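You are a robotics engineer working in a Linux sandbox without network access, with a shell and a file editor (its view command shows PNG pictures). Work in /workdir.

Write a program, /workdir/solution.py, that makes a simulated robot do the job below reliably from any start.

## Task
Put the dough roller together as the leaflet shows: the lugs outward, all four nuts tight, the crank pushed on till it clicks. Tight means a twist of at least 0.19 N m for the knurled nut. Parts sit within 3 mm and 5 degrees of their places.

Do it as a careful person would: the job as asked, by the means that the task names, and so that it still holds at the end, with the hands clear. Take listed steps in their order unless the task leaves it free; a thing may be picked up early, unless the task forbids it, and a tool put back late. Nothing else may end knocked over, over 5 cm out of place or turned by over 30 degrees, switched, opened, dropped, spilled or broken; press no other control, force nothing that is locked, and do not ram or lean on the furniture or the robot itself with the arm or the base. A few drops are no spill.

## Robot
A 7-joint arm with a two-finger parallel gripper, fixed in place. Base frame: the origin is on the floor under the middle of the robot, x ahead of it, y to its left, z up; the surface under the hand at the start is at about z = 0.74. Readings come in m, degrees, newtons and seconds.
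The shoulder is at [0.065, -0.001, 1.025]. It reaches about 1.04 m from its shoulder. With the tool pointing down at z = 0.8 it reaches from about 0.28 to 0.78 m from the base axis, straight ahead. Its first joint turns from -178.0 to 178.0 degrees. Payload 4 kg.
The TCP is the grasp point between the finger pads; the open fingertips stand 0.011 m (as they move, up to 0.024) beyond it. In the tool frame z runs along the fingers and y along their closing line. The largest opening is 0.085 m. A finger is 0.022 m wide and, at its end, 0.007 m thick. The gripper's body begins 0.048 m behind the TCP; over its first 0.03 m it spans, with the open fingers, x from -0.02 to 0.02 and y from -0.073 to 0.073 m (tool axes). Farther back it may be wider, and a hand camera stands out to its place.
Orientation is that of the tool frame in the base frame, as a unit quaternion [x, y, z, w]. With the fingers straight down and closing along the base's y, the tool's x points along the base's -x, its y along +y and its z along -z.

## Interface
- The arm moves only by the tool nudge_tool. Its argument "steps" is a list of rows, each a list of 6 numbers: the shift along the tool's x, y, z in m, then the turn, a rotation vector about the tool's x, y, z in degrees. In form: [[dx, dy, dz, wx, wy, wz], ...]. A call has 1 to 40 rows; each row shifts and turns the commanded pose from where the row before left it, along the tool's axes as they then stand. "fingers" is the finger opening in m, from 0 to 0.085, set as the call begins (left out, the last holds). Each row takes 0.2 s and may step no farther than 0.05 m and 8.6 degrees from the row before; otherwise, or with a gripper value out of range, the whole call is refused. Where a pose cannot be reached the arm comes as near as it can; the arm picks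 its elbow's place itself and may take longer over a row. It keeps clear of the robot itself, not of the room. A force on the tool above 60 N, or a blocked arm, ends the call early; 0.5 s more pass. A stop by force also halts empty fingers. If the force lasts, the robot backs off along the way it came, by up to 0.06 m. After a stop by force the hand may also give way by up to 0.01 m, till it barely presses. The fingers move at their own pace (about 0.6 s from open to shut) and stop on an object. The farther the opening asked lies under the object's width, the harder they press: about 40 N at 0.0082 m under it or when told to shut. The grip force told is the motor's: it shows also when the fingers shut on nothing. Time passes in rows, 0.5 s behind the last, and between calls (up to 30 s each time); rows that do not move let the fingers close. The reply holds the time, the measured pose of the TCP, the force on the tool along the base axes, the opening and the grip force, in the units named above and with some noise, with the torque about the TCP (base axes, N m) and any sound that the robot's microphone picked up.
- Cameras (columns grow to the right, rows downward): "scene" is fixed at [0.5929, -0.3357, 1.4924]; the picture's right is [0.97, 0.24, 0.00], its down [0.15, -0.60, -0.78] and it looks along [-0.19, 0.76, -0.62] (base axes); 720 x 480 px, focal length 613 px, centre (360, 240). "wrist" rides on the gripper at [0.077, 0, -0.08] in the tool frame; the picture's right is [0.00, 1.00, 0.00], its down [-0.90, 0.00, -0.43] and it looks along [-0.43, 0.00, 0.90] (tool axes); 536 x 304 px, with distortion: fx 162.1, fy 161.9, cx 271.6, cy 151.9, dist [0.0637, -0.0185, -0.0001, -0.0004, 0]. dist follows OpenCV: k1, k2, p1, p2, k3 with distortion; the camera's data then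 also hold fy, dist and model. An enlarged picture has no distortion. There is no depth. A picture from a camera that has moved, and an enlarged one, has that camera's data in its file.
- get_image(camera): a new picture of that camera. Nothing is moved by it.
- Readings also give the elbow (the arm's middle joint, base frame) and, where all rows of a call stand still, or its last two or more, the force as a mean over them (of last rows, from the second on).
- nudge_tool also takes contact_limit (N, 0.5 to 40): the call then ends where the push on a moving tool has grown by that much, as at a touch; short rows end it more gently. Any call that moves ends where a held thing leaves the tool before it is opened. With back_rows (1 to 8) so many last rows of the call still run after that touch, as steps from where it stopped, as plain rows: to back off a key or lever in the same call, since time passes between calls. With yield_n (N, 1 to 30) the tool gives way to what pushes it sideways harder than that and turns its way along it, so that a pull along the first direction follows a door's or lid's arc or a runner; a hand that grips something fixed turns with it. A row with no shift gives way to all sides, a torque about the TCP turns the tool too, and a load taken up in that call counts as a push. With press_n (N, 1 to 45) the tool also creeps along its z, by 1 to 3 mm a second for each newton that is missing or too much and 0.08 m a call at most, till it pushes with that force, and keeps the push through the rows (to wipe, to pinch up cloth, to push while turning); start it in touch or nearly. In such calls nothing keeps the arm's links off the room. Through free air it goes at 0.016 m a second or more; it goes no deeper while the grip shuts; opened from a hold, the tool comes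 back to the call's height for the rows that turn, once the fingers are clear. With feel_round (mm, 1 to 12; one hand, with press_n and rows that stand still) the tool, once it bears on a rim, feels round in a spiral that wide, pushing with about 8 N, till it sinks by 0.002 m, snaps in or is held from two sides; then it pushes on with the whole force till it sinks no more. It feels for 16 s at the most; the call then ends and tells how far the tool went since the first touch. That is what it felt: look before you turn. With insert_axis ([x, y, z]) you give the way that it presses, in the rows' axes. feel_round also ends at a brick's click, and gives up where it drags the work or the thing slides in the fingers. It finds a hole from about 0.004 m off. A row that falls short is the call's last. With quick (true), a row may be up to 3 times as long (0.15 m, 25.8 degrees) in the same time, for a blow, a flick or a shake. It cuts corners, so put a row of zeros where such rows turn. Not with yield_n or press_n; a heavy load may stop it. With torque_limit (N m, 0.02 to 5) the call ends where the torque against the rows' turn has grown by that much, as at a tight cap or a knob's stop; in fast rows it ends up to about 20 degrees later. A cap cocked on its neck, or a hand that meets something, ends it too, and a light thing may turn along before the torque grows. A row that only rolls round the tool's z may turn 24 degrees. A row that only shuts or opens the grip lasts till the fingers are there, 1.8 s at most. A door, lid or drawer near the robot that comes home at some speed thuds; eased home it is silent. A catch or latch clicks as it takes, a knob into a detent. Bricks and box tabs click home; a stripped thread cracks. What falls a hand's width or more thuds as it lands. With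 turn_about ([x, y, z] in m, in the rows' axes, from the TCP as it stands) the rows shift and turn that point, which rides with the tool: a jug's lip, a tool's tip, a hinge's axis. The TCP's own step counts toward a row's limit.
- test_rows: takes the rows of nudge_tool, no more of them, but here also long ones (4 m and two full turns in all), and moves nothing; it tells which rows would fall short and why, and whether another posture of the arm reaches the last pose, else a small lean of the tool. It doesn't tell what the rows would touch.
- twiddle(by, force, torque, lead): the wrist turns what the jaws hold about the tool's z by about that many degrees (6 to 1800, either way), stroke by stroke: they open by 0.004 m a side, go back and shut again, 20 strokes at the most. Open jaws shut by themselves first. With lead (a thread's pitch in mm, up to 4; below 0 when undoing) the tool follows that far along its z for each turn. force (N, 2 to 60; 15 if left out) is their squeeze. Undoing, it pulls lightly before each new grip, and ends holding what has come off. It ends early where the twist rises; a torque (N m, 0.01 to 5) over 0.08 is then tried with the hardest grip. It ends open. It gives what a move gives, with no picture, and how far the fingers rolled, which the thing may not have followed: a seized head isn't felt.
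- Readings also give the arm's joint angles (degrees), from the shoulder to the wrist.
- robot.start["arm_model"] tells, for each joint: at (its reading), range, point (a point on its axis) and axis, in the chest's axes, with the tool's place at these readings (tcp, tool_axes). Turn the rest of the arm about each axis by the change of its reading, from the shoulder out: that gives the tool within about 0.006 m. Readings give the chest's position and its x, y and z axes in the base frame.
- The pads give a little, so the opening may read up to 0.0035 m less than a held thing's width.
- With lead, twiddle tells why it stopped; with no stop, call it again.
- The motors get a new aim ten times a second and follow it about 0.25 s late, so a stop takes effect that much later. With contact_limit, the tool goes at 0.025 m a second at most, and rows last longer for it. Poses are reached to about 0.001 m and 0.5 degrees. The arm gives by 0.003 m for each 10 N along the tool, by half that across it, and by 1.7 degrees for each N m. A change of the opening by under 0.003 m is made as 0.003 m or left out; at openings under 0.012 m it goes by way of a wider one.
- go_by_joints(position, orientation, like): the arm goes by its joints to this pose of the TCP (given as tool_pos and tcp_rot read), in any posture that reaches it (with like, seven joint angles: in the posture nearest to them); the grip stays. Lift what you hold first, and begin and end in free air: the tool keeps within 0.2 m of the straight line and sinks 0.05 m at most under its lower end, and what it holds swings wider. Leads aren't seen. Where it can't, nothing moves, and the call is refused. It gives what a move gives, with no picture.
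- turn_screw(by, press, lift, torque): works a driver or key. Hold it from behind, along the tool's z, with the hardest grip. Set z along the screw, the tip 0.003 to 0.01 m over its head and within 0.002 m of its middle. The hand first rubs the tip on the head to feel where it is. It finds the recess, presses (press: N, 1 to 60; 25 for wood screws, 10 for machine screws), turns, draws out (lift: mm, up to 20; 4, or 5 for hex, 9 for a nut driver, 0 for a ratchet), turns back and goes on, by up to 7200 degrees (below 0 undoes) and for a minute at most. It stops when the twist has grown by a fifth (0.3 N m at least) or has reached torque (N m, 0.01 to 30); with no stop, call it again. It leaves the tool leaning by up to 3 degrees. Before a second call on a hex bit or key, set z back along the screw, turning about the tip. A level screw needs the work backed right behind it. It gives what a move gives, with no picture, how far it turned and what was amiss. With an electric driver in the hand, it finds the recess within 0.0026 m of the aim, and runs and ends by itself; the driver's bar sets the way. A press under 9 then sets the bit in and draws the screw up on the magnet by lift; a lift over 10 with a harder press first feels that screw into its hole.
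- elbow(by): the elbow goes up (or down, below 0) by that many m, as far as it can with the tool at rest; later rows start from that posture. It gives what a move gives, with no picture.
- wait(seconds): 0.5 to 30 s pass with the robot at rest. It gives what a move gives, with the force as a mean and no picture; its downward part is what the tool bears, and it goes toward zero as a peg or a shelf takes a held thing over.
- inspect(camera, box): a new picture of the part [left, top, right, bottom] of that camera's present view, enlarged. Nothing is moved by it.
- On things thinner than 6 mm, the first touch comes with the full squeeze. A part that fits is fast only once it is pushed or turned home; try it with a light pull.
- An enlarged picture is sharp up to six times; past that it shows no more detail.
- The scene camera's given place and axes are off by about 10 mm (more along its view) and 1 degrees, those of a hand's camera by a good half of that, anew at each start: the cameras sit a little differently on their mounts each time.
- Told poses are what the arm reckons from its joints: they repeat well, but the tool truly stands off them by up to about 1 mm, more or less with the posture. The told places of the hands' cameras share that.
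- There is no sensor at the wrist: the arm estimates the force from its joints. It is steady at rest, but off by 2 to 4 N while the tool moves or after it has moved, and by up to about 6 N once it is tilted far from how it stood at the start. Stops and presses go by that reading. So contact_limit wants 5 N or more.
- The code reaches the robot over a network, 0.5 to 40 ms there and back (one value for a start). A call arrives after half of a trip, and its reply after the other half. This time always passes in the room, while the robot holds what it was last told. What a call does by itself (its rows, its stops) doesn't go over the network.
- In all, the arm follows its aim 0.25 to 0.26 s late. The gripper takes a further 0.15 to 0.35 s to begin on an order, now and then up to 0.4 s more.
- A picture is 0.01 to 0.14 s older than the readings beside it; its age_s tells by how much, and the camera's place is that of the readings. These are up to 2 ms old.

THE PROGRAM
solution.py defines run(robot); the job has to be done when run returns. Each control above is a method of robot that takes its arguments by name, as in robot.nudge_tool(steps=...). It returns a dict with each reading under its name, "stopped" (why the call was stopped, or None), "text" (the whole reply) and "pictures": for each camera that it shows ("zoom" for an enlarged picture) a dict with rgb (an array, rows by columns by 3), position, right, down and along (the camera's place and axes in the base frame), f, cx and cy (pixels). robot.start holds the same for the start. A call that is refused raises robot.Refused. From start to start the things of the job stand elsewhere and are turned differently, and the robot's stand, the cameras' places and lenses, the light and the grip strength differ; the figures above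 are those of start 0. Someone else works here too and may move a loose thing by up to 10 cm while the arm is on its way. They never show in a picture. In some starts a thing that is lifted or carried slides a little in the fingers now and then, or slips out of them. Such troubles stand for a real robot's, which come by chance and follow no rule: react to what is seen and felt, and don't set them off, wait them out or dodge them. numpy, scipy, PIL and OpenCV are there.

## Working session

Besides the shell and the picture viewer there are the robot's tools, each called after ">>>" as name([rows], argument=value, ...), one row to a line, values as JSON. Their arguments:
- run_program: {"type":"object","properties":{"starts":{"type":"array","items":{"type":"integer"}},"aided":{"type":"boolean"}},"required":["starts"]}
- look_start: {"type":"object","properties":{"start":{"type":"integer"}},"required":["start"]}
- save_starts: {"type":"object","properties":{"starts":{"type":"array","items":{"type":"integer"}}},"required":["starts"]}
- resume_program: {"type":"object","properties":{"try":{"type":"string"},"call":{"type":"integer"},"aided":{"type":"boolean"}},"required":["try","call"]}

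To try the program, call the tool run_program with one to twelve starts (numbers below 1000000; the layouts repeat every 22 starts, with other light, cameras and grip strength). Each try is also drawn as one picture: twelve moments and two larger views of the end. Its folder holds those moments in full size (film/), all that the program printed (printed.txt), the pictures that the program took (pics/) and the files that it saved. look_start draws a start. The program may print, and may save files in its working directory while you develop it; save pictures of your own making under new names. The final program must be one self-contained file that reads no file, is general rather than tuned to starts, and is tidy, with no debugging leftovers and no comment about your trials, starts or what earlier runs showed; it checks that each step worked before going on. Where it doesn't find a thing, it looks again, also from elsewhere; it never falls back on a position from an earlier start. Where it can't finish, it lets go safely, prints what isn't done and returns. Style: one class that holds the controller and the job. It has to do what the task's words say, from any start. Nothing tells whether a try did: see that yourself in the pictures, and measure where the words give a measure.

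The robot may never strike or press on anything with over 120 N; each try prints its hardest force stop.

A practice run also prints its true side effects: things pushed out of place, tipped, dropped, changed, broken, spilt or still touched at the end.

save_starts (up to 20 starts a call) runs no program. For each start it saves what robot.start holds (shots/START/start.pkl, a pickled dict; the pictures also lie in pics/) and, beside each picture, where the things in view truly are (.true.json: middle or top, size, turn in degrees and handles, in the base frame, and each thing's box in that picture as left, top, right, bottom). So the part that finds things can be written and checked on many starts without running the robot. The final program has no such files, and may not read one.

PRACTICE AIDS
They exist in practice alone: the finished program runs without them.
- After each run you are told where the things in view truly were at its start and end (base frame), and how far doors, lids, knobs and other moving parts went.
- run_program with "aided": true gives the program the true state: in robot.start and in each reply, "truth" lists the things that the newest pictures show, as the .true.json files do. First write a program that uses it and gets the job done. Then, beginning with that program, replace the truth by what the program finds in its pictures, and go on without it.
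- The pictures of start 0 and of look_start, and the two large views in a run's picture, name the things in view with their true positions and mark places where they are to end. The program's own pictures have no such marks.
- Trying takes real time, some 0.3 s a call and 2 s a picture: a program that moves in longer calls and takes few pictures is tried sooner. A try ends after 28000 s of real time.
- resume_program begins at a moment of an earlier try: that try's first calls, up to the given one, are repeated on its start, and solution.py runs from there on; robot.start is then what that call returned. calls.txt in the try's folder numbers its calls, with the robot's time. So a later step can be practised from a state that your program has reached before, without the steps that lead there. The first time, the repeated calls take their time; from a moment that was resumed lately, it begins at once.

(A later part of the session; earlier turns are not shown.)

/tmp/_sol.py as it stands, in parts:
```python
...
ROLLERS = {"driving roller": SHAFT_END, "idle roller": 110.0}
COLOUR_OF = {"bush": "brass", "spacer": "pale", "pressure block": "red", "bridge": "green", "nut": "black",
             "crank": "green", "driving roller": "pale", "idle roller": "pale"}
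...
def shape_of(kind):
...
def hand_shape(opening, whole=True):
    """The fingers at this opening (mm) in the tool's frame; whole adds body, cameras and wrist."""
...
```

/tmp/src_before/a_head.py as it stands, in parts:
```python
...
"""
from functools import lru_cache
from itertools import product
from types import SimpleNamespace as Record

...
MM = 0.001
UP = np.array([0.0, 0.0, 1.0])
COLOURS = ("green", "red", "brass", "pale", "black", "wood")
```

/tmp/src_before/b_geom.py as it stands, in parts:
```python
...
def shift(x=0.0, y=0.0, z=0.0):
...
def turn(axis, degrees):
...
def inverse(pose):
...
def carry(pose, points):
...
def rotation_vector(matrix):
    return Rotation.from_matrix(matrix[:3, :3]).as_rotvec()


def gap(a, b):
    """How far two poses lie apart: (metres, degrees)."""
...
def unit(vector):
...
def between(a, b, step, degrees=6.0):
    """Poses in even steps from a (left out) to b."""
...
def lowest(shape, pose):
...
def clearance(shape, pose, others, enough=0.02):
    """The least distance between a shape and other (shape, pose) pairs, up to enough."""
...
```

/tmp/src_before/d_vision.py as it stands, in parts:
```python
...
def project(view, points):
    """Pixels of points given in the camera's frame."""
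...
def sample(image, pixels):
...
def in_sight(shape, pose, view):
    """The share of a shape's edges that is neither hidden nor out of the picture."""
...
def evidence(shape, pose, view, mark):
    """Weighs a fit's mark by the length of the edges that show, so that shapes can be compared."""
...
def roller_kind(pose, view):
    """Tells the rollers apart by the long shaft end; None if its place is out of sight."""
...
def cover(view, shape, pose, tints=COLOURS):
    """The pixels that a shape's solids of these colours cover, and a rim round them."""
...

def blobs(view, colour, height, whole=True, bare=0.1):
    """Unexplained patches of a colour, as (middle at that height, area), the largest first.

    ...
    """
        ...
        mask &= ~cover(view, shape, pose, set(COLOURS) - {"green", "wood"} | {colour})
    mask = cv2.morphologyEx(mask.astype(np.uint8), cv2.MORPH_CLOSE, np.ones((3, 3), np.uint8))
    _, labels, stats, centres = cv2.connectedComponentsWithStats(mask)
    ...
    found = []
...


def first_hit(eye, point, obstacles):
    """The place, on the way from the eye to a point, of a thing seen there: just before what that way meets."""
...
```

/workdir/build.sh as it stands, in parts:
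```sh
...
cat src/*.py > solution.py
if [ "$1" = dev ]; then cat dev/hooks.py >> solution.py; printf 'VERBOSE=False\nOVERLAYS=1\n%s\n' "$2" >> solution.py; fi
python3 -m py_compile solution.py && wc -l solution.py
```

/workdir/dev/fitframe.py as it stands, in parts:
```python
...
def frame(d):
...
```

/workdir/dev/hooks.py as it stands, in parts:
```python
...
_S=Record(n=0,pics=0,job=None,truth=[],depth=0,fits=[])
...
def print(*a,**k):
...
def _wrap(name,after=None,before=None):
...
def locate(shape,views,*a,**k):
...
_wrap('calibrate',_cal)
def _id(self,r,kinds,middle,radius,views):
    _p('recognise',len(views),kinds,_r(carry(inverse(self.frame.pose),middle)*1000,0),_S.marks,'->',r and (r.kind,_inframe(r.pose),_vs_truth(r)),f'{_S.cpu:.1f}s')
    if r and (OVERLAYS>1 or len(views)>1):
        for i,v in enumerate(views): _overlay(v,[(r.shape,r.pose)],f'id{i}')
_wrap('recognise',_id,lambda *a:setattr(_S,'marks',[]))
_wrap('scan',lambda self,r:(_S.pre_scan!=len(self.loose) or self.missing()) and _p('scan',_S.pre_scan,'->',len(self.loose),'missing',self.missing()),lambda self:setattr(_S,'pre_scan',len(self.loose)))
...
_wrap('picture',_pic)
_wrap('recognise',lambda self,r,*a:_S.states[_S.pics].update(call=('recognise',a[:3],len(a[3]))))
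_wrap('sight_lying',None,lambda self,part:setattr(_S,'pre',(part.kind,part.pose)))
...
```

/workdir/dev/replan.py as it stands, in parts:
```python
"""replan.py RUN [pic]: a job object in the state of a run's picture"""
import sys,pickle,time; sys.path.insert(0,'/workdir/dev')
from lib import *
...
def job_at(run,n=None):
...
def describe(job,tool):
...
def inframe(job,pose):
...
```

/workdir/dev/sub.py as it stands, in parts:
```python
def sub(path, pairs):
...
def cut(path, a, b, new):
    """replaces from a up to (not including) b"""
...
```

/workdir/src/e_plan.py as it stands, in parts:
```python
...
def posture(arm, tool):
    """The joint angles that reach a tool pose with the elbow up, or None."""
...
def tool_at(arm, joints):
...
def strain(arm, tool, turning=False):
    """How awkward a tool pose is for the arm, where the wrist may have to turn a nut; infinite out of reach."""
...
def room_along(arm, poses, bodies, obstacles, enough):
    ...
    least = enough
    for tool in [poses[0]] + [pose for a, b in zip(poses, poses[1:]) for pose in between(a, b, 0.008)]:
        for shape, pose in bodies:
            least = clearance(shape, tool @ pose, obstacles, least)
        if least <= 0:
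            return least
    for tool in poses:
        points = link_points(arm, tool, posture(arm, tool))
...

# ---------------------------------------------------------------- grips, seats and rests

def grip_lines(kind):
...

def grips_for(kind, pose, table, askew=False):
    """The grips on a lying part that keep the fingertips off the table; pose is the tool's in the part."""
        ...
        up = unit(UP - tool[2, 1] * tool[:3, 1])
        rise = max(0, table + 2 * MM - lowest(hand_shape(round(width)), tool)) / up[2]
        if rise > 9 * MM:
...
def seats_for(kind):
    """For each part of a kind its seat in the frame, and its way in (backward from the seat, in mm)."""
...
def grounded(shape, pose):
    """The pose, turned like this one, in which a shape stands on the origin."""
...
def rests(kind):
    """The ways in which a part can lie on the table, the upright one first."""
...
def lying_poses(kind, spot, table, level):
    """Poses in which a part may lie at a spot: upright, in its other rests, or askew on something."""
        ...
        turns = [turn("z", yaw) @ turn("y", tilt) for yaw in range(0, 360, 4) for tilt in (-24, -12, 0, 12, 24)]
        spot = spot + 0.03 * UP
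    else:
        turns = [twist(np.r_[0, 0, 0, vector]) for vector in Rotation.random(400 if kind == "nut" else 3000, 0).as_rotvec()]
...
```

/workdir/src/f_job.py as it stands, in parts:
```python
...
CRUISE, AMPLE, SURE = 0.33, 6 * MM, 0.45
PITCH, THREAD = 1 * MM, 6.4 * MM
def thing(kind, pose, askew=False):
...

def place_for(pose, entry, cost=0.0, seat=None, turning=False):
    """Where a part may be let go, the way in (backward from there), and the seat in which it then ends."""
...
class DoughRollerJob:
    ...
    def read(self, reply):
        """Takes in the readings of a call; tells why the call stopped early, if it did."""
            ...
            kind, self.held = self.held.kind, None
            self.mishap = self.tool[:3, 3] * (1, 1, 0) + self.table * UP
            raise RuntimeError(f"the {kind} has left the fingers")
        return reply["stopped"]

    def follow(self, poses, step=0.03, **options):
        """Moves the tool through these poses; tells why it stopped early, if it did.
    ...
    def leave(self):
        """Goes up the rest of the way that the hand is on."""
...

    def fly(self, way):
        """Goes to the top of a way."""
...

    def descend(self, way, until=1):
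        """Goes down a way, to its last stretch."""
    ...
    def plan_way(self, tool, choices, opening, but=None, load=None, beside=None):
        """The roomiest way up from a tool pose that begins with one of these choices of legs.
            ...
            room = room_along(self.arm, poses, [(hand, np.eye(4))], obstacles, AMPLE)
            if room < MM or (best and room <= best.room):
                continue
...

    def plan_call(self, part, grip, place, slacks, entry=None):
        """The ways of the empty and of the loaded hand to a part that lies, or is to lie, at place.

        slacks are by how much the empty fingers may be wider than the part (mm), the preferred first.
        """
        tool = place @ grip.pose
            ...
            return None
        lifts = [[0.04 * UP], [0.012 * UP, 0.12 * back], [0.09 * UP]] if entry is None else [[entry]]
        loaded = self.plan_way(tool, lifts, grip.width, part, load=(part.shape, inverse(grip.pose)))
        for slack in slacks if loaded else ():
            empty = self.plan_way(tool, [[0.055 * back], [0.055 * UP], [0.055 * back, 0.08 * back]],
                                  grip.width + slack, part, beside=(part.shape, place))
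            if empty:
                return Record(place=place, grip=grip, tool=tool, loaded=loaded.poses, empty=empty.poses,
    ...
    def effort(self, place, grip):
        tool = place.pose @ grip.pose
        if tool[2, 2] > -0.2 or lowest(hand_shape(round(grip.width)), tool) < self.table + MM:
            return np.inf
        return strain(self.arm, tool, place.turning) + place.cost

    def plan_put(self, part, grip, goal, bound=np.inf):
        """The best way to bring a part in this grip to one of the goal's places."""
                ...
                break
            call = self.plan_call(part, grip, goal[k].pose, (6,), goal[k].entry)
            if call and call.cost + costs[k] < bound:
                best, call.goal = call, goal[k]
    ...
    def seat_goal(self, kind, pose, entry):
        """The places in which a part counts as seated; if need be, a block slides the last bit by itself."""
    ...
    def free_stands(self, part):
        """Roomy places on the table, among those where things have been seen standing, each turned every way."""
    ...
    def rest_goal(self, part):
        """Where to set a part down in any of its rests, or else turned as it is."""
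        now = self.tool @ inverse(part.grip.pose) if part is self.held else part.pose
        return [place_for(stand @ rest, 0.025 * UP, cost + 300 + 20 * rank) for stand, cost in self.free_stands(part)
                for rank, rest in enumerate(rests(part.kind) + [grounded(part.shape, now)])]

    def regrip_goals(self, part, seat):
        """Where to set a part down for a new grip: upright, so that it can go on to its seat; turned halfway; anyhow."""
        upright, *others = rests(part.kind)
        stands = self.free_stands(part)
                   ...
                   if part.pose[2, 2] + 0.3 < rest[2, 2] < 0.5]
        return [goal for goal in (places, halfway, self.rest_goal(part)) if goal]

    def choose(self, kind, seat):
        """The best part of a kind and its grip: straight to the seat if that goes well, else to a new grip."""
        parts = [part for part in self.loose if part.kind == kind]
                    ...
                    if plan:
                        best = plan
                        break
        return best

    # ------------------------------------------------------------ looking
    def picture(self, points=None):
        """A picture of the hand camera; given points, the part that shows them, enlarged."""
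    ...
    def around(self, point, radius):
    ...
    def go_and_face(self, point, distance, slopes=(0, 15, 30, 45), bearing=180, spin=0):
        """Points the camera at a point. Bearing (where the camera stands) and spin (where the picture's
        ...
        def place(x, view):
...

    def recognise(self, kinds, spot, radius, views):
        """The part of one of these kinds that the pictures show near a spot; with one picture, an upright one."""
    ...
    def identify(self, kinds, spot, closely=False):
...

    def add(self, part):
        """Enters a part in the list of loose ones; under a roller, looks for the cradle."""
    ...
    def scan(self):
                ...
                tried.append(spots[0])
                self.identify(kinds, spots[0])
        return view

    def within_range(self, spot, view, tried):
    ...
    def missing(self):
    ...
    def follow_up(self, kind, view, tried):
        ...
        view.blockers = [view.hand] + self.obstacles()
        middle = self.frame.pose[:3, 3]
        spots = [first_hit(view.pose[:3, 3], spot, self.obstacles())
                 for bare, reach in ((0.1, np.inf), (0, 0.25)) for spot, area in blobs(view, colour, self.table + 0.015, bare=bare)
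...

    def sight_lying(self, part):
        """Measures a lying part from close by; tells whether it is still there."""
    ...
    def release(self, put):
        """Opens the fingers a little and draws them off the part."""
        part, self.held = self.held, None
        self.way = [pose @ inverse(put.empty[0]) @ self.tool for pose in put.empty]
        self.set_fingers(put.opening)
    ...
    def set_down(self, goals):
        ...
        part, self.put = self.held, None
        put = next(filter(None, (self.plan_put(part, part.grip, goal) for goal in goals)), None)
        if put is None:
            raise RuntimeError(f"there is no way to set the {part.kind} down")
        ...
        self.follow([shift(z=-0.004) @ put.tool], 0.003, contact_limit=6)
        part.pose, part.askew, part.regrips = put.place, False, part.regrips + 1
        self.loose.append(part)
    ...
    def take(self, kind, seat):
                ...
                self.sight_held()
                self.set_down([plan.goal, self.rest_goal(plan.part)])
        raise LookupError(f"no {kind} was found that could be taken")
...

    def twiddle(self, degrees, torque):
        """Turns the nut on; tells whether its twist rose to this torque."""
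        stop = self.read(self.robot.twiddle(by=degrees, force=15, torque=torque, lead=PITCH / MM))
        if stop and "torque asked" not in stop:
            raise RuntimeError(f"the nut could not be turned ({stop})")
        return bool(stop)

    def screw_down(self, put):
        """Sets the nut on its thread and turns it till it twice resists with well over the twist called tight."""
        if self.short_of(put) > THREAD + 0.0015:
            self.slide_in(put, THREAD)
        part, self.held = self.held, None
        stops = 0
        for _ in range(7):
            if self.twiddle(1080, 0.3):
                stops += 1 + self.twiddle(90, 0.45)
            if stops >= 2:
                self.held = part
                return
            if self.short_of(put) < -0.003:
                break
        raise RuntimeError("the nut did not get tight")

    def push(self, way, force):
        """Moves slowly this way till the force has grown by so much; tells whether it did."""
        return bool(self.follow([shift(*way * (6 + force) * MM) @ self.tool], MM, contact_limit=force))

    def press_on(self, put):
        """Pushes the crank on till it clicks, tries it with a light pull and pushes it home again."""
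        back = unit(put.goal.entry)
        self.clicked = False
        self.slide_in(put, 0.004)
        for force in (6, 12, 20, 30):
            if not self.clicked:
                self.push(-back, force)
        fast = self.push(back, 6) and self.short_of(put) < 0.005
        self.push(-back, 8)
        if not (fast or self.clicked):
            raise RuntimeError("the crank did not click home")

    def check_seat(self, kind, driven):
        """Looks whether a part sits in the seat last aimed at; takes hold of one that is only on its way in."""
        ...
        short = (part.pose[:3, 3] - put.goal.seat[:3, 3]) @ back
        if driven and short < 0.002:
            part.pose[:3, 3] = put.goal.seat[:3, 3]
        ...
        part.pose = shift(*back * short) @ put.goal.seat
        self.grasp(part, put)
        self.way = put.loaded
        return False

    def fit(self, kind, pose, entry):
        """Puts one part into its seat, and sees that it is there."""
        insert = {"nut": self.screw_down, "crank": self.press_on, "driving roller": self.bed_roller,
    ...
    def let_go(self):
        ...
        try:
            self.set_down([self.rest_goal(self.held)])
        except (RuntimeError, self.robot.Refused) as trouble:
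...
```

```bash
cd /workdir && cat > /tmp/ed.py <<'EOF'
import sys; sys.path.insert(0,'/workdir/dev')
from sub import *
P='src/f_job.py'
sub('src/a_head.py',[("from functools import lru_cache\n","from functools import lru_cache\nfrom heapq import heappop, heappush\n")])
sub('src/b_geom.py',[("    return Rotation.from_matrix(matrix[:3, :3]).as_rotvec()","    return cv2.Rodrigues(matrix[:3, :3])[0][:, 0]")])
sub('src/e_plan.py',[
("""    for tool in [poses[0]] + [pose for a, b in zip(poses, poses[1:]) for pose in between(a, b, 0.008)]:
        for shape, pose in bodies:
            least = clearance(shape, tool @ pose, obstacles, least)
        if least <= 0:
            return least
""","""    for a, b in zip(poses[:1] + poses, poses):
        for tool, (shape, pose) in product(between(a, b, 0.008), bodies):
            least = clearance(shape, tool @ pose, obstacles, least)
            if least <= 0:
                return least
"""),
("""# ---------------------------------------------------------------- grips, seats and rests
""",'''def wriggle(arm, part, grip, obstacles):
    """Short legs along the roomiest way by which the hand, with or without a part, gets up out of a tight place."""
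    tool, hand = part.pose @ grip.pose, hand_shape(round(grip.width + 6))
    across = unit(tool[:3, 1] * (1, 1, 0))
    steps = np.array([0.009 * across, 0.009 * np.cross(UP, across), 0.006 * UP])
    heap, seen = [(-6, 0, [(0, 0, 0)])], set()
    while heap and len(seen) < 3000:
        worst, _, cells = heappop(heap)
        if cells[-1][2] >= 24:
            return list(np.diff(cells, axis=0) @ steps)
        for move in product((0, -1, 1), (0, -1, 1), (1, 0)):
            cell = tuple(np.add(cells[-1], move))
            if cell[2] and cell not in seen:
                seen.add(cell)
                moved = shift(*cell @ steps)
                joints = posture(arm, moved @ tool)
                if joints is not None and joints[3] > 15 and clearance(hand, moved @ tool, [(part.shape, part.pose)], MM) > 0.5 * MM:
                    room = int(min(clearance(hand, moved @ tool, obstacles, 6.5 * MM),
                                   clearance(part.shape, moved @ part.pose, obstacles, 6.5 * MM) + MM) / MM)
                    if room >= 2:
                        heappush(heap, (max(worst, -room), -cell[2], cells + [cell]))
    return None


# ---------------------------------------------------------------- grips, seats and rests
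'''),
("""        spot = spot + 0.03 * UP
""",""),
])
cut('src/d_vision.py',"def blobs(view,","    mask = cv2.morphologyEx(",'''def unexplained(view, colour):
    """The pixels of a colour that the known things do not account for."""
    mask = view.colours[..., COLOURS.index(colour)] > 0.5
    for shape, pose in view.blockers:
        mask &= ~cover(view, shape, pose, set(COLOURS) - {"green", "wood"} | {colour})
    return mask


def blobs(view, colour, height, whole=True, bare=0.1):
    """Unexplained patches of a colour, as (middle at that height, area), the largest first.

    whole leaves out those that run into the hand or out of the picture; bare is the least share of
    the table's colour round a patch.
    """
    mask = unexplained(view, colour)
''')
cut('src/d_vision.py',"def first_hit(",None,'''def triangulate(ray, colour, views):
    """Of the points along a line of sight, the first at which other pictures show a patch of that colour too."""
    scores = np.linspace(0.2, 0, len(ray))
    for view in views:
        patches = cv2.GaussianBlur(unexplained(view, colour).astype(np.float32), (0, 0), 3)
        scores += sample(patches, project(view, carry(inverse(view.pose), ray))[None])[0]
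    return ray[scores.argmax()]
''')
# ---- moving
sub(P,[
("""            self.mishap = self.tool[:3, 3] * (1, 1, 0) + self.table * UP
""","""            self.mishap = self.tool[:3, 3] * (1, 1, 0) + self.table * UP
            if self.put and gap(self.tool, self.put.loaded[1])[0] > 0.1:
                self.put = None
"""),
])
cut(P,"    def fly(self, way):","    def descend(",'''    def hop(self, pose, joints, halvings=3):
        """Goes to a pose by the joints; where that is refused, by way of the posture halfway there."""
        try:
            return self.read(self.robot.go_by_joints(
                position=pose[:3, 3].tolist(), orientation=Rotation.from_matrix(pose[:3, :3]).as_quat().tolist(),
                like=joints.tolist()))
        except self.robot.Refused:
            if not halvings:
                return self.follow([pose])
        middle = (joints + self.reply["joint angles"]) / 2
        while middle[1] > -30 and tool_at(self.arm, middle)[2, 3] < self.table + CRUISE:
            middle[1] -= 2
        return self.hop(tool_at(self.arm, middle), middle, halvings - 1) or self.hop(pose, joints, halvings - 1)

    def fly(self, way):
        """Goes to the top of a way."""
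        self.leave()
        top, joints = way[-1], posture(self.arm, way[-1])
        if np.abs(joints - self.reply["joint angles"]).max() > 5:
            stop = self.hop(top, joints)
            if stop or gap(self.tool, top)[0] > 0.03:
                raise RuntimeError(f"the arm did not get across ({stop})")

''')
# ---- planning
sub(P,[
("            if room < MM or (best and room <= best.room):","            if room < (0.1 * MM if self.held else MM) or (best and room <= best.room):"),
("""    def plan_call(self, part, grip, place, slacks, entry=None):""","""    def plan_call(self, part, grip, place, slacks, lift=None, exit=None):"""),
("""        slacks are by how much the empty fingers may be wider than the part (mm), the preferred first.
""","""        slacks are by how much the empty fingers may be wider than the part (mm), the preferred first;
        lift and exit prescribe the first legs of the loaded and of the empty hand.
"""),
("""        lifts = [[0.04 * UP], [0.012 * UP, 0.12 * back], [0.09 * UP]] if entry is None else [[entry]]
""","""        lifts = [lift] if lift else [[0.04 * UP], [0.012 * UP, 0.12 * back], [0.09 * UP]]
        exits = [exit] if exit else [[0.055 * back], [0.055 * UP], [0.055 * back, 0.08 * back]]
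"""),
("""            empty = self.plan_way(tool, [[0.055 * back], [0.055 * UP], [0.055 * back, 0.08 * back]],
                                  grip.width + slack, part, beside=(part.shape, place))
""","""            empty = self.plan_way(tool, exits, grip.width + slack, part, beside=(part.shape, place))
"""),
("""        tool = place.pose @ grip.pose
        if tool[2, 2] > -0.2 or lowest(hand_shape(round(grip.width)), tool) < self.table + MM:
            return np.inf
        return strain(self.arm, tool, place.turning) + place.cost
""","""        tool = place.pose @ grip.pose
        rise = np.inf if tool[2, 2] > -0.2 else rise_for(grip.width, tool, self.table)
        return np.inf if rise > 9 * MM else strain(self.arm, tool, place.turning) + place.cost + 2 * rise / MM
"""),
("""            call = self.plan_call(part, grip, goal[k].pose, (6,), goal[k].entry)
""","""            rise = rise_for(grip.width, goal[k].pose @ grip.pose, self.table)
            call = self.plan_call(part, grip, shift(z=rise) @ goal[k].pose, (6,), [goal[k].entry])
"""),
("""        \"\"\"Where to set a part down in any of its rests, or else turned as it is.\"\"\"
        now = self.tool @ inverse(part.grip.pose) if part is self.held else part.pose
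        return [place_for(stand @ rest, 0.025 * UP, cost + 300 + 20 * rank) for stand, cost in self.free_stands(part)
                for rank, rest in enumerate(rests(part.kind) + [grounded(part.shape, now)])]
""","""        \"\"\"Where to set a part down in any of its rests, or else turned as it is; a roller goes back where it lay.\"\"\"
        if part.kind in ROLLERS:
            return [place_for(part.pose, 0.025 * UP, 300)] * (part is self.held)
        now = self.tool @ inverse(part.grip.pose) if part is self.held else part.pose
        return [place_for(stand @ rest, 0.025 * UP, cost + 300 + 30 * rank) for stand, cost in self.free_stands(part)
                for rank, rest in enumerate(rests(part.kind) + [grounded(part.shape, now)])]
"""),
("""        \"\"\"Where to set a part down for a new grip: upright, so that it can go on to its seat; turned halfway; anyhow.\"\"\"
""","""        \"\"\"Where to set a part down for a new grip: upright, so that it can go on to its seat; or turned halfway.\"\"\"
"""),
("        return [goal for goal in (places, halfway, self.rest_goal(part)) if goal]\n","        return [goal for goal in (places, halfway) if goal]\n"),
("""                        best = plan
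                        break
        return best
""","""                        best = plan
                        break
        return best or next(filter(None, (self.plan_rescue(part) for part in parts if not part.regrips)), None)
"""),
("""    def choose(self, kind, seat):
""",'''    def plan_rescue(self, part):
        """The roomiest grip on a part in a tight place, to wriggle it out and set it down in the open."""
        obstacles, goal = self.obstacles(part), self.rest_goal(part)
        grips = [grip for grip in grips_for(part.kind, part.pose, self.table, part.askew)
                 if strain(self.arm, part.pose @ grip.pose) < 25]
        grips.sort(key=lambda grip: 0.2 * MM * grip.cost - clearance(hand_shape(round(grip.width + 6)),
                                                                     part.pose @ grip.pose, obstacles, 0.01))
        for grip in grips[:20]:
            legs = self.plan_put(part, grip, goal) and wriggle(self.arm, part, grip, obstacles)
            pick = legs and self.plan_call(part, grip, part.pose, (6,), legs, legs)
            if pick:
                return Record(part=part, grip=grip, pick=pick, goal=goal, final=False, cost=pick.cost)
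        return None

    def choose(self, kind, seat):
'''),
("""        put = next(filter(None, (self.plan_put(part, part.grip, goal) for goal in goals)), None)
""","""        put = next(filter(None, (self.plan_put(part, part.grip, goal) for goal in goals + [self.rest_goal(part)])), None)
"""),
("""        \"\"\"Sets the held part on the table, at the first of these goals that its grip allows.\"\"\"""",
 """        \"\"\"Sets the held part down at the first of these goals that its grip allows, or else anyhow.\"\"\""""),
("part.pose, part.askew, part.regrips = put.place, False,","part.pose, part.askew, part.regrips = put.goal.pose, False,"),
("self.set_down([plan.goal, self.rest_goal(plan.part)])","self.set_down([plan.goal])"),
("self.set_down([self.rest_goal(self.held)])","self.set_down([])"),
])
sub('src/e_plan.py',[
("""def grips_for(kind,""",'''def rise_for(opening, tool, table):
    """How far the tool has to rise to keep the fingertips off the table."""
    return max(0, table + 2 * MM - lowest(hand_shape(round(opening)), tool))


def grips_for(kind,'''),
("rise = max(0, table + 2 * MM - lowest(hand_shape(round(width)), tool)) / up[2]","rise = rise_for(width, tool, table) / up[2]"),
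])
# ---- looking
cut(P,"    def recognise(self,","    def add(self, part):",'''    def support(self, shape, pose):
        """How far a shape hovers over the table or the things on it; below zero, how far it reaches into them."""
        return min(lowest(shape, pose) - self.table, clearance(shape, pose, self.obstacles()))

    def recognise(self, kinds, spot, views):
        """Enters the part of one of these kinds that the pictures show near a spot; with one picture, an upright one."""
        askew, found = len(views) > 1, []
        for kind in kinds:
            shape = shape_of(kind)
            fits = locate(shape, views, lying_poses(kind, spot, self.table, not askew), doubt(kinds),
                          0.0015 if kind in ROLLERS else 0.0008, 24 if askew else 3, askew)
            for pose, mark in sorted(fits, key=lambda fit: 30 * askew * abs(self.support(shape, fit[0])) - fit[1]):
                if (mark > SURE and max(in_sight(shape, pose, view) for view in views) > 0.5
                        and self.support(shape, pose) > -0.005
                        and (kind not in ROLLERS or any(roller_kind(pose, view) == kind for view in views))):
                    if kind in ("spacer", "bridge") and pose[2, 2] < 0:
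                        pose = pose @ shift(z=shape.high[2]) @ turn("x", 180)
                    found.append((sum(evidence(shape, pose, view, mark) for view in views), thing(kind, pose, askew)))
                    break
        if found:
            self.add(max(found, key=lambda entry: entry[0])[1])

    def picture_for(self, kinds, spot):
        return self.picture(self.around(spot, doubt(kinds) + max(shape_of(kind).radius for kind in kinds)))

    def look_closely(self, kind, ray):
        """Looks from several sides for a part that lies somewhere along a line of sight, any way up."""
        spot, wide, close = ray[0], [], []
        for slopes, bearing in (((30, 20), 90), ((30, 20), 270), ((0, 15, 30), 180), ((45, 35), 150), ((45, 35), 210)):
            if len(close) < 3 and self.go_and_face(spot, 0.38, slopes, bearing):
                wide.append(self.picture())
                spot = triangulate(ray, COLOUR_OF[kind], wide)
                close.insert(0, self.picture_for([kind], spot))
        if close:
            self.recognise([kind], spot, close)

''')
sub(P,[("                self.identify(kinds, spots[0])\n","                self.recognise(kinds, spots[0], [self.picture_for(kinds, spots[0])])\n"),
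("""def place_for(""",'''def doubt(kinds):
    """How far the middle of a part may lie from that of its patch of colour."""
    return 0.06 if kinds[0] in ROLLERS or "crank" in kinds else 0.025


def place_for('''),
])
cut(P,"        middle = self.frame.pose[:3, 3]\n        spots = [first_hit","    def sight_lying(",'''        middle, eye = self.frame.pose[:3, 3], view.pose[:3, 3]
        spots = [spot for bare, reach in ((0.1, np.inf), (0, 0.3))
                 for spot, area in blobs(view, colour, self.table + 0.01, bare=bare)
                 if 0.5 * least < area < 3 * most and np.linalg.norm(spot - middle) < reach]
        for spot in sorted(spots, key=lambda spot: np.linalg.norm(spot - self.mishap)):
            if kind in self.missing() and self.within_range(spot, view, tried):
                tried.append(spot)
                self.look_closely(kind, np.linspace(spot, spot + (eye - spot) * 0.2 / (eye - spot)[2], 50))

''')
# ---- handling
sub(P,[
("""        part, self.held = self.held, None
        self.way = [pose @ inverse(put.empty[0])""","""        self.held = None
        self.way = [pose @ inverse(put.empty[0])"""),
("""        self.grasp(part, put)
        self.way = put.loaded
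""","""        self.grasp(part, put)
        self.way = put.loaded
        if kind == "nut" and short < -0.002:
            part.grip.pose = shift(z=0.0208) @ turn("x", 180) @ part.grip.pose
            raise RuntimeError("the nut is upside down")
"""),
("        if driven and short < 0.002:","        if driven and short < 0.002 and (kind != \"nut\" or short > -0.002):"),
])
cut(P,"    def twiddle(self, degrees, torque):","    def check_seat(",'''    def twiddle(self, degrees, torque):
        """Turns the nut on; tells whether its twist rose to this torque."""
        stop = self.read(self.robot.twiddle(by=degrees, force=15, torque=torque, lead=PITCH / MM))
        self.way = [pose @ inverse(self.put.empty[0]) @ self.tool for pose in self.put.empty]
        if stop and "torque asked" not in stop:
            raise RuntimeError(f"the nut could not be turned ({stop})")
        return bool(stop)

    def screw_down(self, put):
        """Sets the nut on its thread and turns it till it twice resists with well over the twist called tight."""
        if self.short_of(put) > THREAD + 0.0015:
            self.slide_in(put, THREAD)
        self.held, stops = None, 0
        for _ in range(7):
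            if self.twiddle(1080, 0.3):
                stops += 1 + self.twiddle(90, 0.45)
            if stops >= 2:
                return
            if self.short_of(put) < -0.003:
                break
        raise RuntimeError("the nut did not get tight")

    def push(self, way, force):
        """Moves slowly this way till the force has grown by so much; tells whether it did."""
        return bool(self.follow([shift(*way * (6 + force) * MM) @ self.tool], 1.2 * MM, contact_limit=force))

    def press_on(self, put):
        """Pushes the crank on till it clicks, tries it with a light pull and pushes it home again."""
        back = unit(put.goal.entry)
        self.clicked = False
        self.slide_in(put, 0.004)
        for force in (8, 16, 28, 40):
            self.push(-back, force)
            if self.clicked:
                break
        else:
            self.read(self.robot.nudge_tool(steps=[[0.0] * 6] * 10, press_n=45,
                                            insert_axis=(-back @ self.tool[:3, :3]).tolist()))
            self.follow([put.tool], 0.003)
        fast = self.push(back, 6) and self.short_of(put) < 0.005
        self.push(-back, min(40, force + 4))
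        if not self.clicked and not (fast and self.short_of(put) < 0.001):
            raise RuntimeError("the crank did not click home")

''')
H='dev/hooks.py'
sub(H,[("""def _id(self,r,kinds,middle,radius,views):
""","""def _id(self,r,kinds,middle,views):
    r=_S.added
"""),
("_wrap('recognise',_id,lambda *a:setattr(_S,'marks',[]))","_wrap('add',None,lambda self,part:setattr(_S,'added',part))\n_wrap('recognise',_id,lambda *a:(setattr(_S,'marks',[]),setattr(_S,'added',None)))"),
("call=('recognise',a[:3],len(a[3]))","call=('recognise',a[:2],len(a[2]))"),
])
EOF
python3 /tmp/ed.py && ./build.sh dev && cat > /tmp/t.py <<'EOF'
import sys; sys.path.insert(0,'/workdir/dev')
from replan import *
job=job_at('017_start8'); P=job.frame.pose
part=[p for p in job.loose if p.kind=='nut'][0]
pose,entry=seats_for('nut')[3]
seat=job.seat_goal('nut',pose,entry)
t=time.time(); plan=job.choose('nut',seat); print(time.time()-t)
if plan:
    print(plan.final,plan.cost,describe(job,plan.pick.tool)); print([np.round((inverse(P)@p)[:3,3]*1000).tolist() for p in plan.pick.empty])
    put=job.plan_put(part,plan.grip,plan.goal); print(inframe(job,put.place),describe(job,put.tool))
job=job_at('017_start18',245)
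job.fixed.append(thing('bush',job.frame.pose@seats_for('bush')[0][0])); job.loose=[p for p in job.loose if p.kind!='bush' or p.pose[2,3]<.78]
seat=job.seat_goal('bush',*seats_for('bush')[1])
for i in range(3):
    t=time.time(); plan=job.choose('bush',seat); put=job.plan_put(plan.part,plan.grip,plan.goal)
    print(round(time.time()-t),plan.final,round(plan.cost),inframe(job,plan.part.pose),describe(job,plan.pick.tool),'->',inframe(job,put.place),describe(job,put.tool))
    if plan.final: break
    plan.part.pose=put.goal.pose; plan.part.regrips+=1
EOF
python3 /tmp/t.py
```

```text
1922 solution.py
6.561413288116455
False 0.974138231433348 lean 50->165 j4 21 j7 -123
[[-26.0, 135.0, 26.0], [-34.0, 138.0, 32.0], [-34.0, 138.0, 38.0], [-45.0, 131.0, 44.0], [-54.0, 134.0, 50.0], [-54.0, 134.0, 56.0], [-65.0, 127.0, 62.0], [-76.0, 121.0, 68.0], [-85.0, 123.0, 74.0], [-85.0, 123.0, 80.0], [-96.0, 117.0, 86.0], [-96.0, 117.0, 92.0], [-96.0, 117.0, 98.0], [-107.0, 110.0, 104.0], [-118.0, 104.0, 110.0], [-118.0, 104.0, 116.0], [-129.0, 97.0, 122.0], [-129.0, 97.0, 128.0], [-131.0, 89.0, 134.0], [-131.0, 89.0, 140.0], [-131.0, 89.0, 146.0], [-120.0, 95.0, 152.0], [-111.0, 93.0, 158.0], [-100.0, 99.0, 164.0], [-89.0, 106.0, 170.0], [-86.0, 98.0, 200.0], [-80.0, 83.0, 230.0], [-76.0, 72.0, 260.0], [-69.0, 54.0, 290.0], [-60.0, 31.0, 320.0], [-57.0, 24.0, 330.0]]
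[275.0, -125.0, 0.0] yaw 145 tilt 0 lean 50->-95 j4 127 j7 0
1 False 54 [360.0, -33.0, 18.0] yaw -170 tilt 90 lean 25->100 j4 60 j7 7 -> [356.0, -18.0, 8.0] yaw -130 tilt 0 lean 65->-40 j4 114 j7 -1
1 True 24 [356.0, -18.0, 0.0] yaw -130 tilt 0 lean 10->-130 j4 106 j7 -61 -> [97.0, 0.0, 70.0] yaw 0 tilt 0 lean 10->-0 j4 80 j7 79
```

```bash
cd /workdir && ls && wc -l src/*.py && cat build.sh && ls runs | tail -20
```

```text
__pycache__
build.sh
dev
pics
runs
shots
solution.py
src
start0
   19 src/a_head.py
  198 src/b_geom.py
  128 src/c_models.py
  345 src/d_vision.py
  215 src/e_plan.py
  880 src/f_job.py
 1785 total
#!/bin/bash
# ./build.sh            -> the final program;  ./build.sh dev [python statements] -> with tracing hooks
cd /workdir
cat src/*.py > solution.py
if [ "$1" = dev ]; then cat dev/hooks.py >> solution.py; printf 'VERBOSE=False\nOVERLAYS=1\n%s\n' "$2" >> solution.py; fi
python3 -m py_compile solution.py && wc -l solution.py
011_start0
012_start0
012_start1
013_start0
013_start3
013_start4
013_start5
013_start6
013_start7
014_start28
014_start6
015_start28
015_start6
016_start2
017_start10
017_start11
017_start18
017_start2
017_start8
017_start9
```

```bash
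cd /workdir && cat src/a_head.py src/b_geom.py src/c_models.py
```

```text
"""Puts the dough roller together as its leaflet shows.

Every thing is modelled as a few convex solids. The models serve three ends: their edges are fitted
to the pictures of the hand camera, they hide one another in those pictures, and they keep the hand
clear of the room. Lengths are in metres unless marked mm; poses are 4 x 4 matrices.
"""
from functools import lru_cache
from heapq import heappop, heappush
from itertools import product
from types import SimpleNamespace as Record

import cv2
import numpy as np
from scipy.spatial import ConvexHull
from scipy.spatial.transform import Rotation

MM = 0.001
UP = np.array([0.0, 0.0, 1.0])
COLOURS = ("green", "red", "brass", "pale", "black", "wood")


# ---------------------------------------------------------------- poses

def shift(x=0.0, y=0.0, z=0.0):
    pose = np.eye(4)
    pose[:3, 3] = x, y, z
    return pose


def turn(axis, degrees):
    i, j = {"x": (1, 2), "y": (2, 0), "z": (0, 1)}[axis]
    c, s = np.cos(np.radians(degrees)), np.sin(np.radians(degrees))
    pose = np.eye(4)
    pose[i, i], pose[i, j], pose[j, i], pose[j, j] = c, -s, s, c
    return pose


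def twist(vector):
    """The pose of a shift and a rotation vector (radians)."""
    pose = shift(*vector[:3])
    pose[:3, :3] = cv2.Rodrigues(np.array(vector[3:], float))[0]
    return pose


def inverse(pose):
    back = np.eye(4)
    back[:3, :3] = pose[:3, :3].T
    back[:3, 3] = -pose[:3, :3].T @ pose[:3, 3]
    return back


def carry(pose, points):
    return np.asarray(points, float) @ pose[:3, :3].T + pose[:3, 3]


def rotation_vector(matrix):
    return cv2.Rodrigues(matrix[:3, :3])[0][:, 0]


def gap(a, b):
    """How far two poses lie apart: (metres, degrees)."""
    return (np.linalg.norm(a[:3, 3] - b[:3, 3]),
            np.degrees(np.linalg.norm(rotation_vector(a[:3, :3].T @ b[:3, :3]))))


def wrap(degrees):
    return (degrees + 180.0) % 360.0 - 180.0


def heading(vector):
    return np.degrees(np.arctan2(vector[1], vector[0]))


def angle_between(a, b):
    return np.degrees(np.arccos(np.clip(np.dot(a, b), -1, 1)))


def unit(vector):
    return np.asarray(vector, float) / np.linalg.norm(vector)


def blend(a, b, share):
    """The pose that lies this share of the way from a to b."""
    pose = twist(np.r_[0, 0, 0, rotation_vector(b[:3, :3] @ a[:3, :3].T) * share]) @ a
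    pose[:3, 3] = a[:3, 3] + (b[:3, 3] - a[:3, 3]) * share
    return pose


def between(a, b, step, degrees=6.0):
    """Poses in even steps from a (left out) to b."""
    distance, angle = gap(a, b)
    count = int(max(1, np.ceil(distance / step), np.ceil(angle / degrees)))
    return [blend(a, b, k / count) for k in range(1, count + 1)]


# ---------------------------------------------------------------- solids (given in mm)

def box(xs, ys, zs, bevel=0.0):
    corners = np.array(list(product(sorted(xs), sorted(ys), sorted(zs))), float)
    if not bevel:
        return corners
    inward = np.sign(corners.mean(0) - corners) * bevel
    return np.vstack([corners + inward * (1 - np.eye(3)[axis]) for axis in range(3)])


def lathe(profile, axis, at=(0.0, 0.0), sides=32):
    """A turned solid; profile holds (place along the axis, radius)."""
    angle = (np.arange(sides) + 0.5) * 2 * np.pi / sides
    grow = 3 / (2 + np.cos(np.pi / sides))
    points = np.vstack([np.c_[np.full(sides, float(along)), at[0] + grow * radius * np.cos(angle),
                              at[1] + grow * radius * np.sin(angle)] for along, radius in profile])
    return points if axis == "x" else points[:, [1, 2, 0]]


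def slab(outline, xs):
    """An outline in y and z, drawn out along x."""
    return np.array([(x, y, z) for x in xs for y, z in outline], float)


def rim(x, y, z, radius, up):
    """The edge of a round hole in a level face."""
    angle = np.linspace(0, 2 * np.pi, 17)
    points = np.c_[x + radius * np.cos(angle), y + radius * np.sin(angle), np.full(17, z)]
    points[:, :2] += (points[:, :2] - (x, y)) * 0.02
    return [(a, b, (0, 0, up)) for a, b in zip(points, points[1:])]


def facets(points):
    """The planes of a convex solid, and its edges with the normals of their two faces."""
    hull = ConvexHull(points)
    planes = hull.equations
    edges = []
    for i, (corners, others) in enumerate(zip(hull.simplices, hull.neighbors)):
        for k, j in enumerate(others):
            if i < j and planes[i, :3] @ planes[j, :3] < 0.99999:
                a, b = points[np.delete(corners, k)]
                edges.append((a, b, planes[i, :3], planes[j, :3]))
    return planes[np.unique(planes.round(6), axis=0, return_index=True)[1]], edges


def make_shape(solids, colours=("black",), lines=(), hollow=None, spacing=1.5, inset=1.2):
    """A shape from convex solids; the last colour named goes for the remaining ones.

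    lines are further edges on its faces; hollow tells which points are cut away; inset is how far
    inside its outline it shows its own colour.
    """
    planes, rows = [], []
    found = [facets(np.asarray(points, float) * MM) for points in solids]
    drawn = [(np.array(a) * MM, np.array(b) * MM, np.array(n, float), np.array(n, float))
             for a, b, n in lines]
    for owner, (faces, edges) in enumerate(found + [(None, drawn)]):
        if faces is not None:
            planes.append(faces)
        for a, b, first, second in edges:
            length = np.linalg.norm(b - a)
            count = max(1, round(length / (spacing * MM)))
            kind = 2 if faces is None else int(first @ second < 0.68)
            rest = np.r_[(b - a) / length, first, second, kind, owner, length / count]
            rows += [np.r_[a + (b - a) * (k + 0.5) / count, rest] for k in range(count)]
    rows = np.array(rows)
    shape = Record(planes=np.vstack(planes), corners=[np.asarray(p, float) * MM for p in solids],
                   first=np.cumsum([0] + [len(p) for p in planes[:-1]]), inset=inset * MM)
    buried = distances(shape, rows[:, :3]) < 0.02 * MM
    buried &= rows[:, 13:14] != np.arange(len(solids))
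    keep = ~buried.any(1)
    if hollow:
        keep &= ~hollow(rows[:, :3] / MM)
    rows = rows[keep | (rows[:, 12] == 2)]
    shape.points, shape.tangents = rows[:, :3], rows[:, 3:6]
    shape.left, shape.right = rows[:, 6:9], rows[:, 9:12]
    shape.sharp, shape.lengths = rows[:, 12] > 0, rows[:, 14]
    shape.tints = [colours[min(k, len(colours) - 1)] for k in range(len(solids) + 1)]
    shape.colours = np.array([COLOURS.index(name) for name in shape.tints])[rows[:, 13].astype(int)]
    shape.vertices = corners = np.vstack(shape.corners)
    shape.low, shape.high = corners.min(0), corners.max(0)
    shape.middle = (shape.low + shape.high) / 2
    shape.radius = np.linalg.norm(corners - shape.middle, axis=1).max()
    probes = np.vstack([corners, shape.points])
    shape.probes = probes[np.unique((probes / (3 * MM)).round(), axis=0, return_index=True)[1]]
    return shape


def distances(shape, points):
    """For each point and solid, how far the point lies outside of the solid's planes."""
    return np.maximum.reduceat(points @ shape.planes[:, :3].T + shape.planes[:, 3], shape.first, 1)


def hidden(shape, points, eye):
    """Which points the shape hides from the eye (all in the shape's frame)."""
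    start = points @ shape.planes[:, :3].T + shape.planes[:, 3] + 0.05 * MM
    slope = shape.planes[:, :3] @ eye + shape.planes[:, 3] + 0.05 * MM - start
    slope[slope == 0] = 1e-12
    cross = -start / slope
    enter = np.maximum.reduceat(np.where(slope < 0, cross, 0.0), shape.first, 1)
    leave = np.minimum.reduceat(np.where(slope > 0, cross, 1.0), shape.first, 1)
    return (np.maximum(enter, 0) < np.minimum(leave, 1)).any(1)


def lowest(shape, pose):
    return (shape.vertices @ pose[2, :3]).min() + pose[2, 3]


def clearance(shape, pose, others, enough=0.02):
    """The least distance between a shape and other (shape, pose) pairs, up to enough."""
    least = enough
    for other, place in others:
        relative = inverse(place) @ pose
        if np.linalg.norm(carry(relative, shape.middle) - other.middle) > shape.radius + other.radius + least:
            continue
        for points, solid in ((carry(relative, shape.probes), other),
                              (carry(inverse(relative), other.probes), shape)):
            points = points[((points > solid.low - least) & (points < solid.high + least)).all(1)]
            if len(points):
                least = min(least, distances(solid, points).min())
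        if least <= 0:
            break
    return least


# ---------------------------------------------------------------- the things (mm)
# The frame's x runs along the rollers toward the crank, its y from the low board to the high one.
# A block's x points to its lug. Rollers and the crank have their origin on the shaft's axis.

CHEEK, STUD, POST_TOP, STUD_TOP = 97.0, 29.0, 156.0, 182.0
SHAFT_END, BORE = 148.0, 16.0
BLOCKS = {"bush": (20.0, 0.6, 12.8), "spacer": (46.0, 17.0, 29.0), "pressure block": (20.0, 7.0, 19.4)}
ROLLERS = {"driving roller": SHAFT_END, "idle roller": 110.0}
COLOUR_OF = {"bush": "brass", "spacer": "pale", "pressure block": "red", "bridge": "green", "nut": "black",
             "crank": "green", "driving roller": "pale", "idle roller": "pale"}
CRADLE_AXIS, CRADLE_LANE = 34.0, 45.0


def frame_shape():
    solids = [slab([(31.3, 105.2), (113.6, 125.7), (115.0, 119.9), (32.7, 99.4)], (-88.8, 88.8)),
              slab([(-68.0, 36.7), (-27.4, 65.2), (-24.0, 60.3), (-64.6, 31.8)], (-88.8, 88.8))]
    solids += [lathe([(POST_TOP - 0.1, 3), (STUD_TOP - 1.6, 3), (STUD_TOP - 0.1, 1.9)], "z", at, 12)
               for at in product((-CHEEK, CHEEK), (-STUD, STUD))]
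    solids.append(box((-111.8, 111.8), (-59.8, 59.8), (0, 9.8), 1.0))
    for side in (-1, 1):
        xs = side * CHEEK + np.array([-7.95, 7.95])
        solids.append(box(xs, (-39.9, 39.9), (9.8, 70.1), 0.6))
        solids += [box(xs, (end * 12.45, end * 39.9), (70.1, POST_TOP - 0.1), 0.6) for end in (-1, 1)]
    return make_shape(solids, ["wood"] * 2 + ["pale"] * 4 + ["green"], spacing=2.5)


def block_shape(kind):
    height, lug_low, lug_high = BLOCKS[kind]
    solids = [box((8.5, 13.25), (-18, 18), (0, height)), box((-13.25, -8.5), (-18, 18), (0, height)),
              box((-8.5, 8.5), (-12, 12), (0, height)),
              box((13.25, 31), (-7.45, 7.45), (lug_low, lug_high), 0.8)]
    grooves = {"bush": [(height, 1)], "spacer": [(height, 1), (0, -1)], "pressure block": [(0, -1)]}[kind]
    lines = [((-13.25, y, z), (13.25, y, z), (0, 0, up)) for z, up in grooves for y in (-6.33, 6.33)]
    for (z, up), x in product(grooves, (-13.25, 13.25)):
        arc = [(x, 6.33 * np.cos(a), z - up * 6.33 * np.sin(a)) for a in np.linspace(0, np.pi, 9)]
        lines += [(a, b, (np.sign(x), 0, 0)) for a, b in zip(arc, arc[1:])]

    def hollow(points):
        return np.any([np.hypot(points[:, 1], points[:, 2] - z) < 6.4 for z, _ in grooves], axis=0)

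    return make_shape(solids, [COLOUR_OF[kind]], lines, hollow, 1.0)


def roller_solids(end, phase):
    tooth = slab([(-3.0, 20), (3.0, 20), (1.3, 25.3), (-1.3, 25.3)], (-82.5, -70.8))
    return [lathe([(-69.2, 22), (69.2, 22)], "x", sides=40), lathe([(69.2, 11), (82, 11)], "x", sides=24),
            lathe([(82, 6), (end - 1.5, 6), (end - 0.2, 4.8)], "x", sides=16),
            lathe([(-110, 4.8), (-108.7, 6), (-82.5, 6)], "x", sides=16),
            lathe([(-82.5, 20.6), (-70.8, 20.6)], "x", sides=16)
            ] + [carry(turn("x", 22.5 * k + phase), tooth) for k in range(16)]


def cradle_shape():
    solids = [box((-104, 104), (-72, 72), (0, 6))]
    for side in (-1, 1):
        xs = side * 90, side * 104
        solids.append(box(xs, (-75, 75), (6, 28), 0.7))
        solids += [box(xs, (y + way * 7, y + way * 15), (28, 37), 0.7) for y in (-45, 45) for way in (-1, 1)]
    return make_shape(solids, ["wood"], spacing=2.5)


def bridge_shape():
    bends = np.radians(np.arange(0, 91, 22.5))
    outline = [(sx * (5.9 + 5.1 * np.cos(a)), sy * (36.9 + 5.1 * np.sin(a)))
               for sx in (-1, 1) for sy in (-1, 1) for a in bends]
    holes = [line for y in (-STUD, STUD) for z, up in ((0, -1), (12, 1)) for line in rim(0, y, z, 3.4, up)]
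    return make_shape([[(x, y, z) for x, y in outline for z in (0, 12)]], ["green"], holes, spacing=1.0)


def nut_shape():
    return make_shape([lathe([(4.8, 13.1), (16, 13.1)], "z"), lathe([(0, 7), (4.8, 7)], "z", sides=24)],
                      ["black"], rim(0, 0, 16, 3.3, 1) + rim(0, 0, 0, 3.3, -1), spacing=1.0)


def crank_shape():
    return make_shape([lathe([(0, 12.05), (25.8, 12.05)], "x"), box((17.6, 25.7), (0, 71.8), (-6.2, 6.2), 1.0),
                       lathe([(25.7, 7.9), (31.5, 12.05), (81, 12.05), (86.8, 7.9)], "x", (65.8, 0))],
                      ["green", "green", "wood"], spacing=1.2)


def leaflet_shape():
    sheet = carry(turn("x", 60), box((-210, 210), (0, 297), (0, 3)))
    return make_shape([sheet], ["pale"], spacing=5.0)


@lru_cache(None)
def shape_of(kind):
    if kind in BLOCKS:
        return block_shape(kind)
    if kind in ROLLERS:
        return make_shape(roller_solids(ROLLERS[kind], 11.25 * (kind == "idle roller")),
                          ["pale"] * 4 + ["black"], spacing=2.0, inset=6.0)
    return {"frame": frame_shape, "cradle": cradle_shape, "bridge": bridge_shape, "nut": nut_shape,
            "crank": crank_shape, "leaflet": leaflet_shape}[kind]()


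def finger_rise(opening):
    """How far the fingers move forward as they close to this opening (mm)."""
    return np.sqrt(57.5 ** 2 - (37 - (85 - opening) / 2) ** 2) - 44.0


@lru_cache(None)
def hand_shape(opening, whole=True):
    """The fingers at this opening (mm) in the tool's frame; whole adds body, cameras and wrist."""
    half, rise = opening / 2, finger_rise(opening)
    swing = np.radians(40.1) - np.arcsin((half - 5.5) / 57.5)
    knee = np.array([30.6, -83.5]) + 31.8 * np.array([np.cos(swing - 0.13), np.sin(swing - 0.13)])
    heel, joint = np.array([half + 25.7, rise - 40]), np.array([half + 7.7, rise - 33.5])

    def link(a, b, radius, width):
        ring = radius * np.array([(np.cos(t), np.sin(t)) for t in np.arange(8) * np.pi / 4])
        return slab(np.vstack([a + ring, b + ring]), (-width, width))

    finger = [box((-11, 11), (half, half + 7.5), (rise - 26.5, rise + 11)),
              slab([(half + 7.5, rise), (half + 12.5, rise - 3), (half + 2, rise - 27), (half + 4, rise - 39),
                    heel + (-2, -6), heel + (6, -1), heel + (4, 5)], (-8, 8)),
              link(joint, np.array([13.2, -77.5]), 6, 19.5), link(heel, knee, 6.5, 13.5),
              link(knee, np.array([30.6, -83.5]), 6.5, 8)]
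    solids = finger + [points * (1, -1, 1) for points in finger]
    solids.append(np.vstack([box((-18, 18), (-19, 19), (-63, -64)), lathe([(-85, 37.5), (-105, 38)], "z", sides=12)]))
    if whole:
        solids += [lathe([(-105, 38), (-150, 39)], "z", sides=12), lathe([(-150, 42), (-260, 46)], "z", sides=12),
                   box((-58, -36), (-20, 20), (-133, -88)), box((36, 74), (-47, 47), (-166, -132)),
                   box((36, 70), (-8, 8), (-115, -95)),
                   carry(shift(77, 0, -80) @ turn("y", -25.4), box((-16, 16), (-16, 16), (-28, 2)))]
    return make_shape(solids, spacing=3.0)
```

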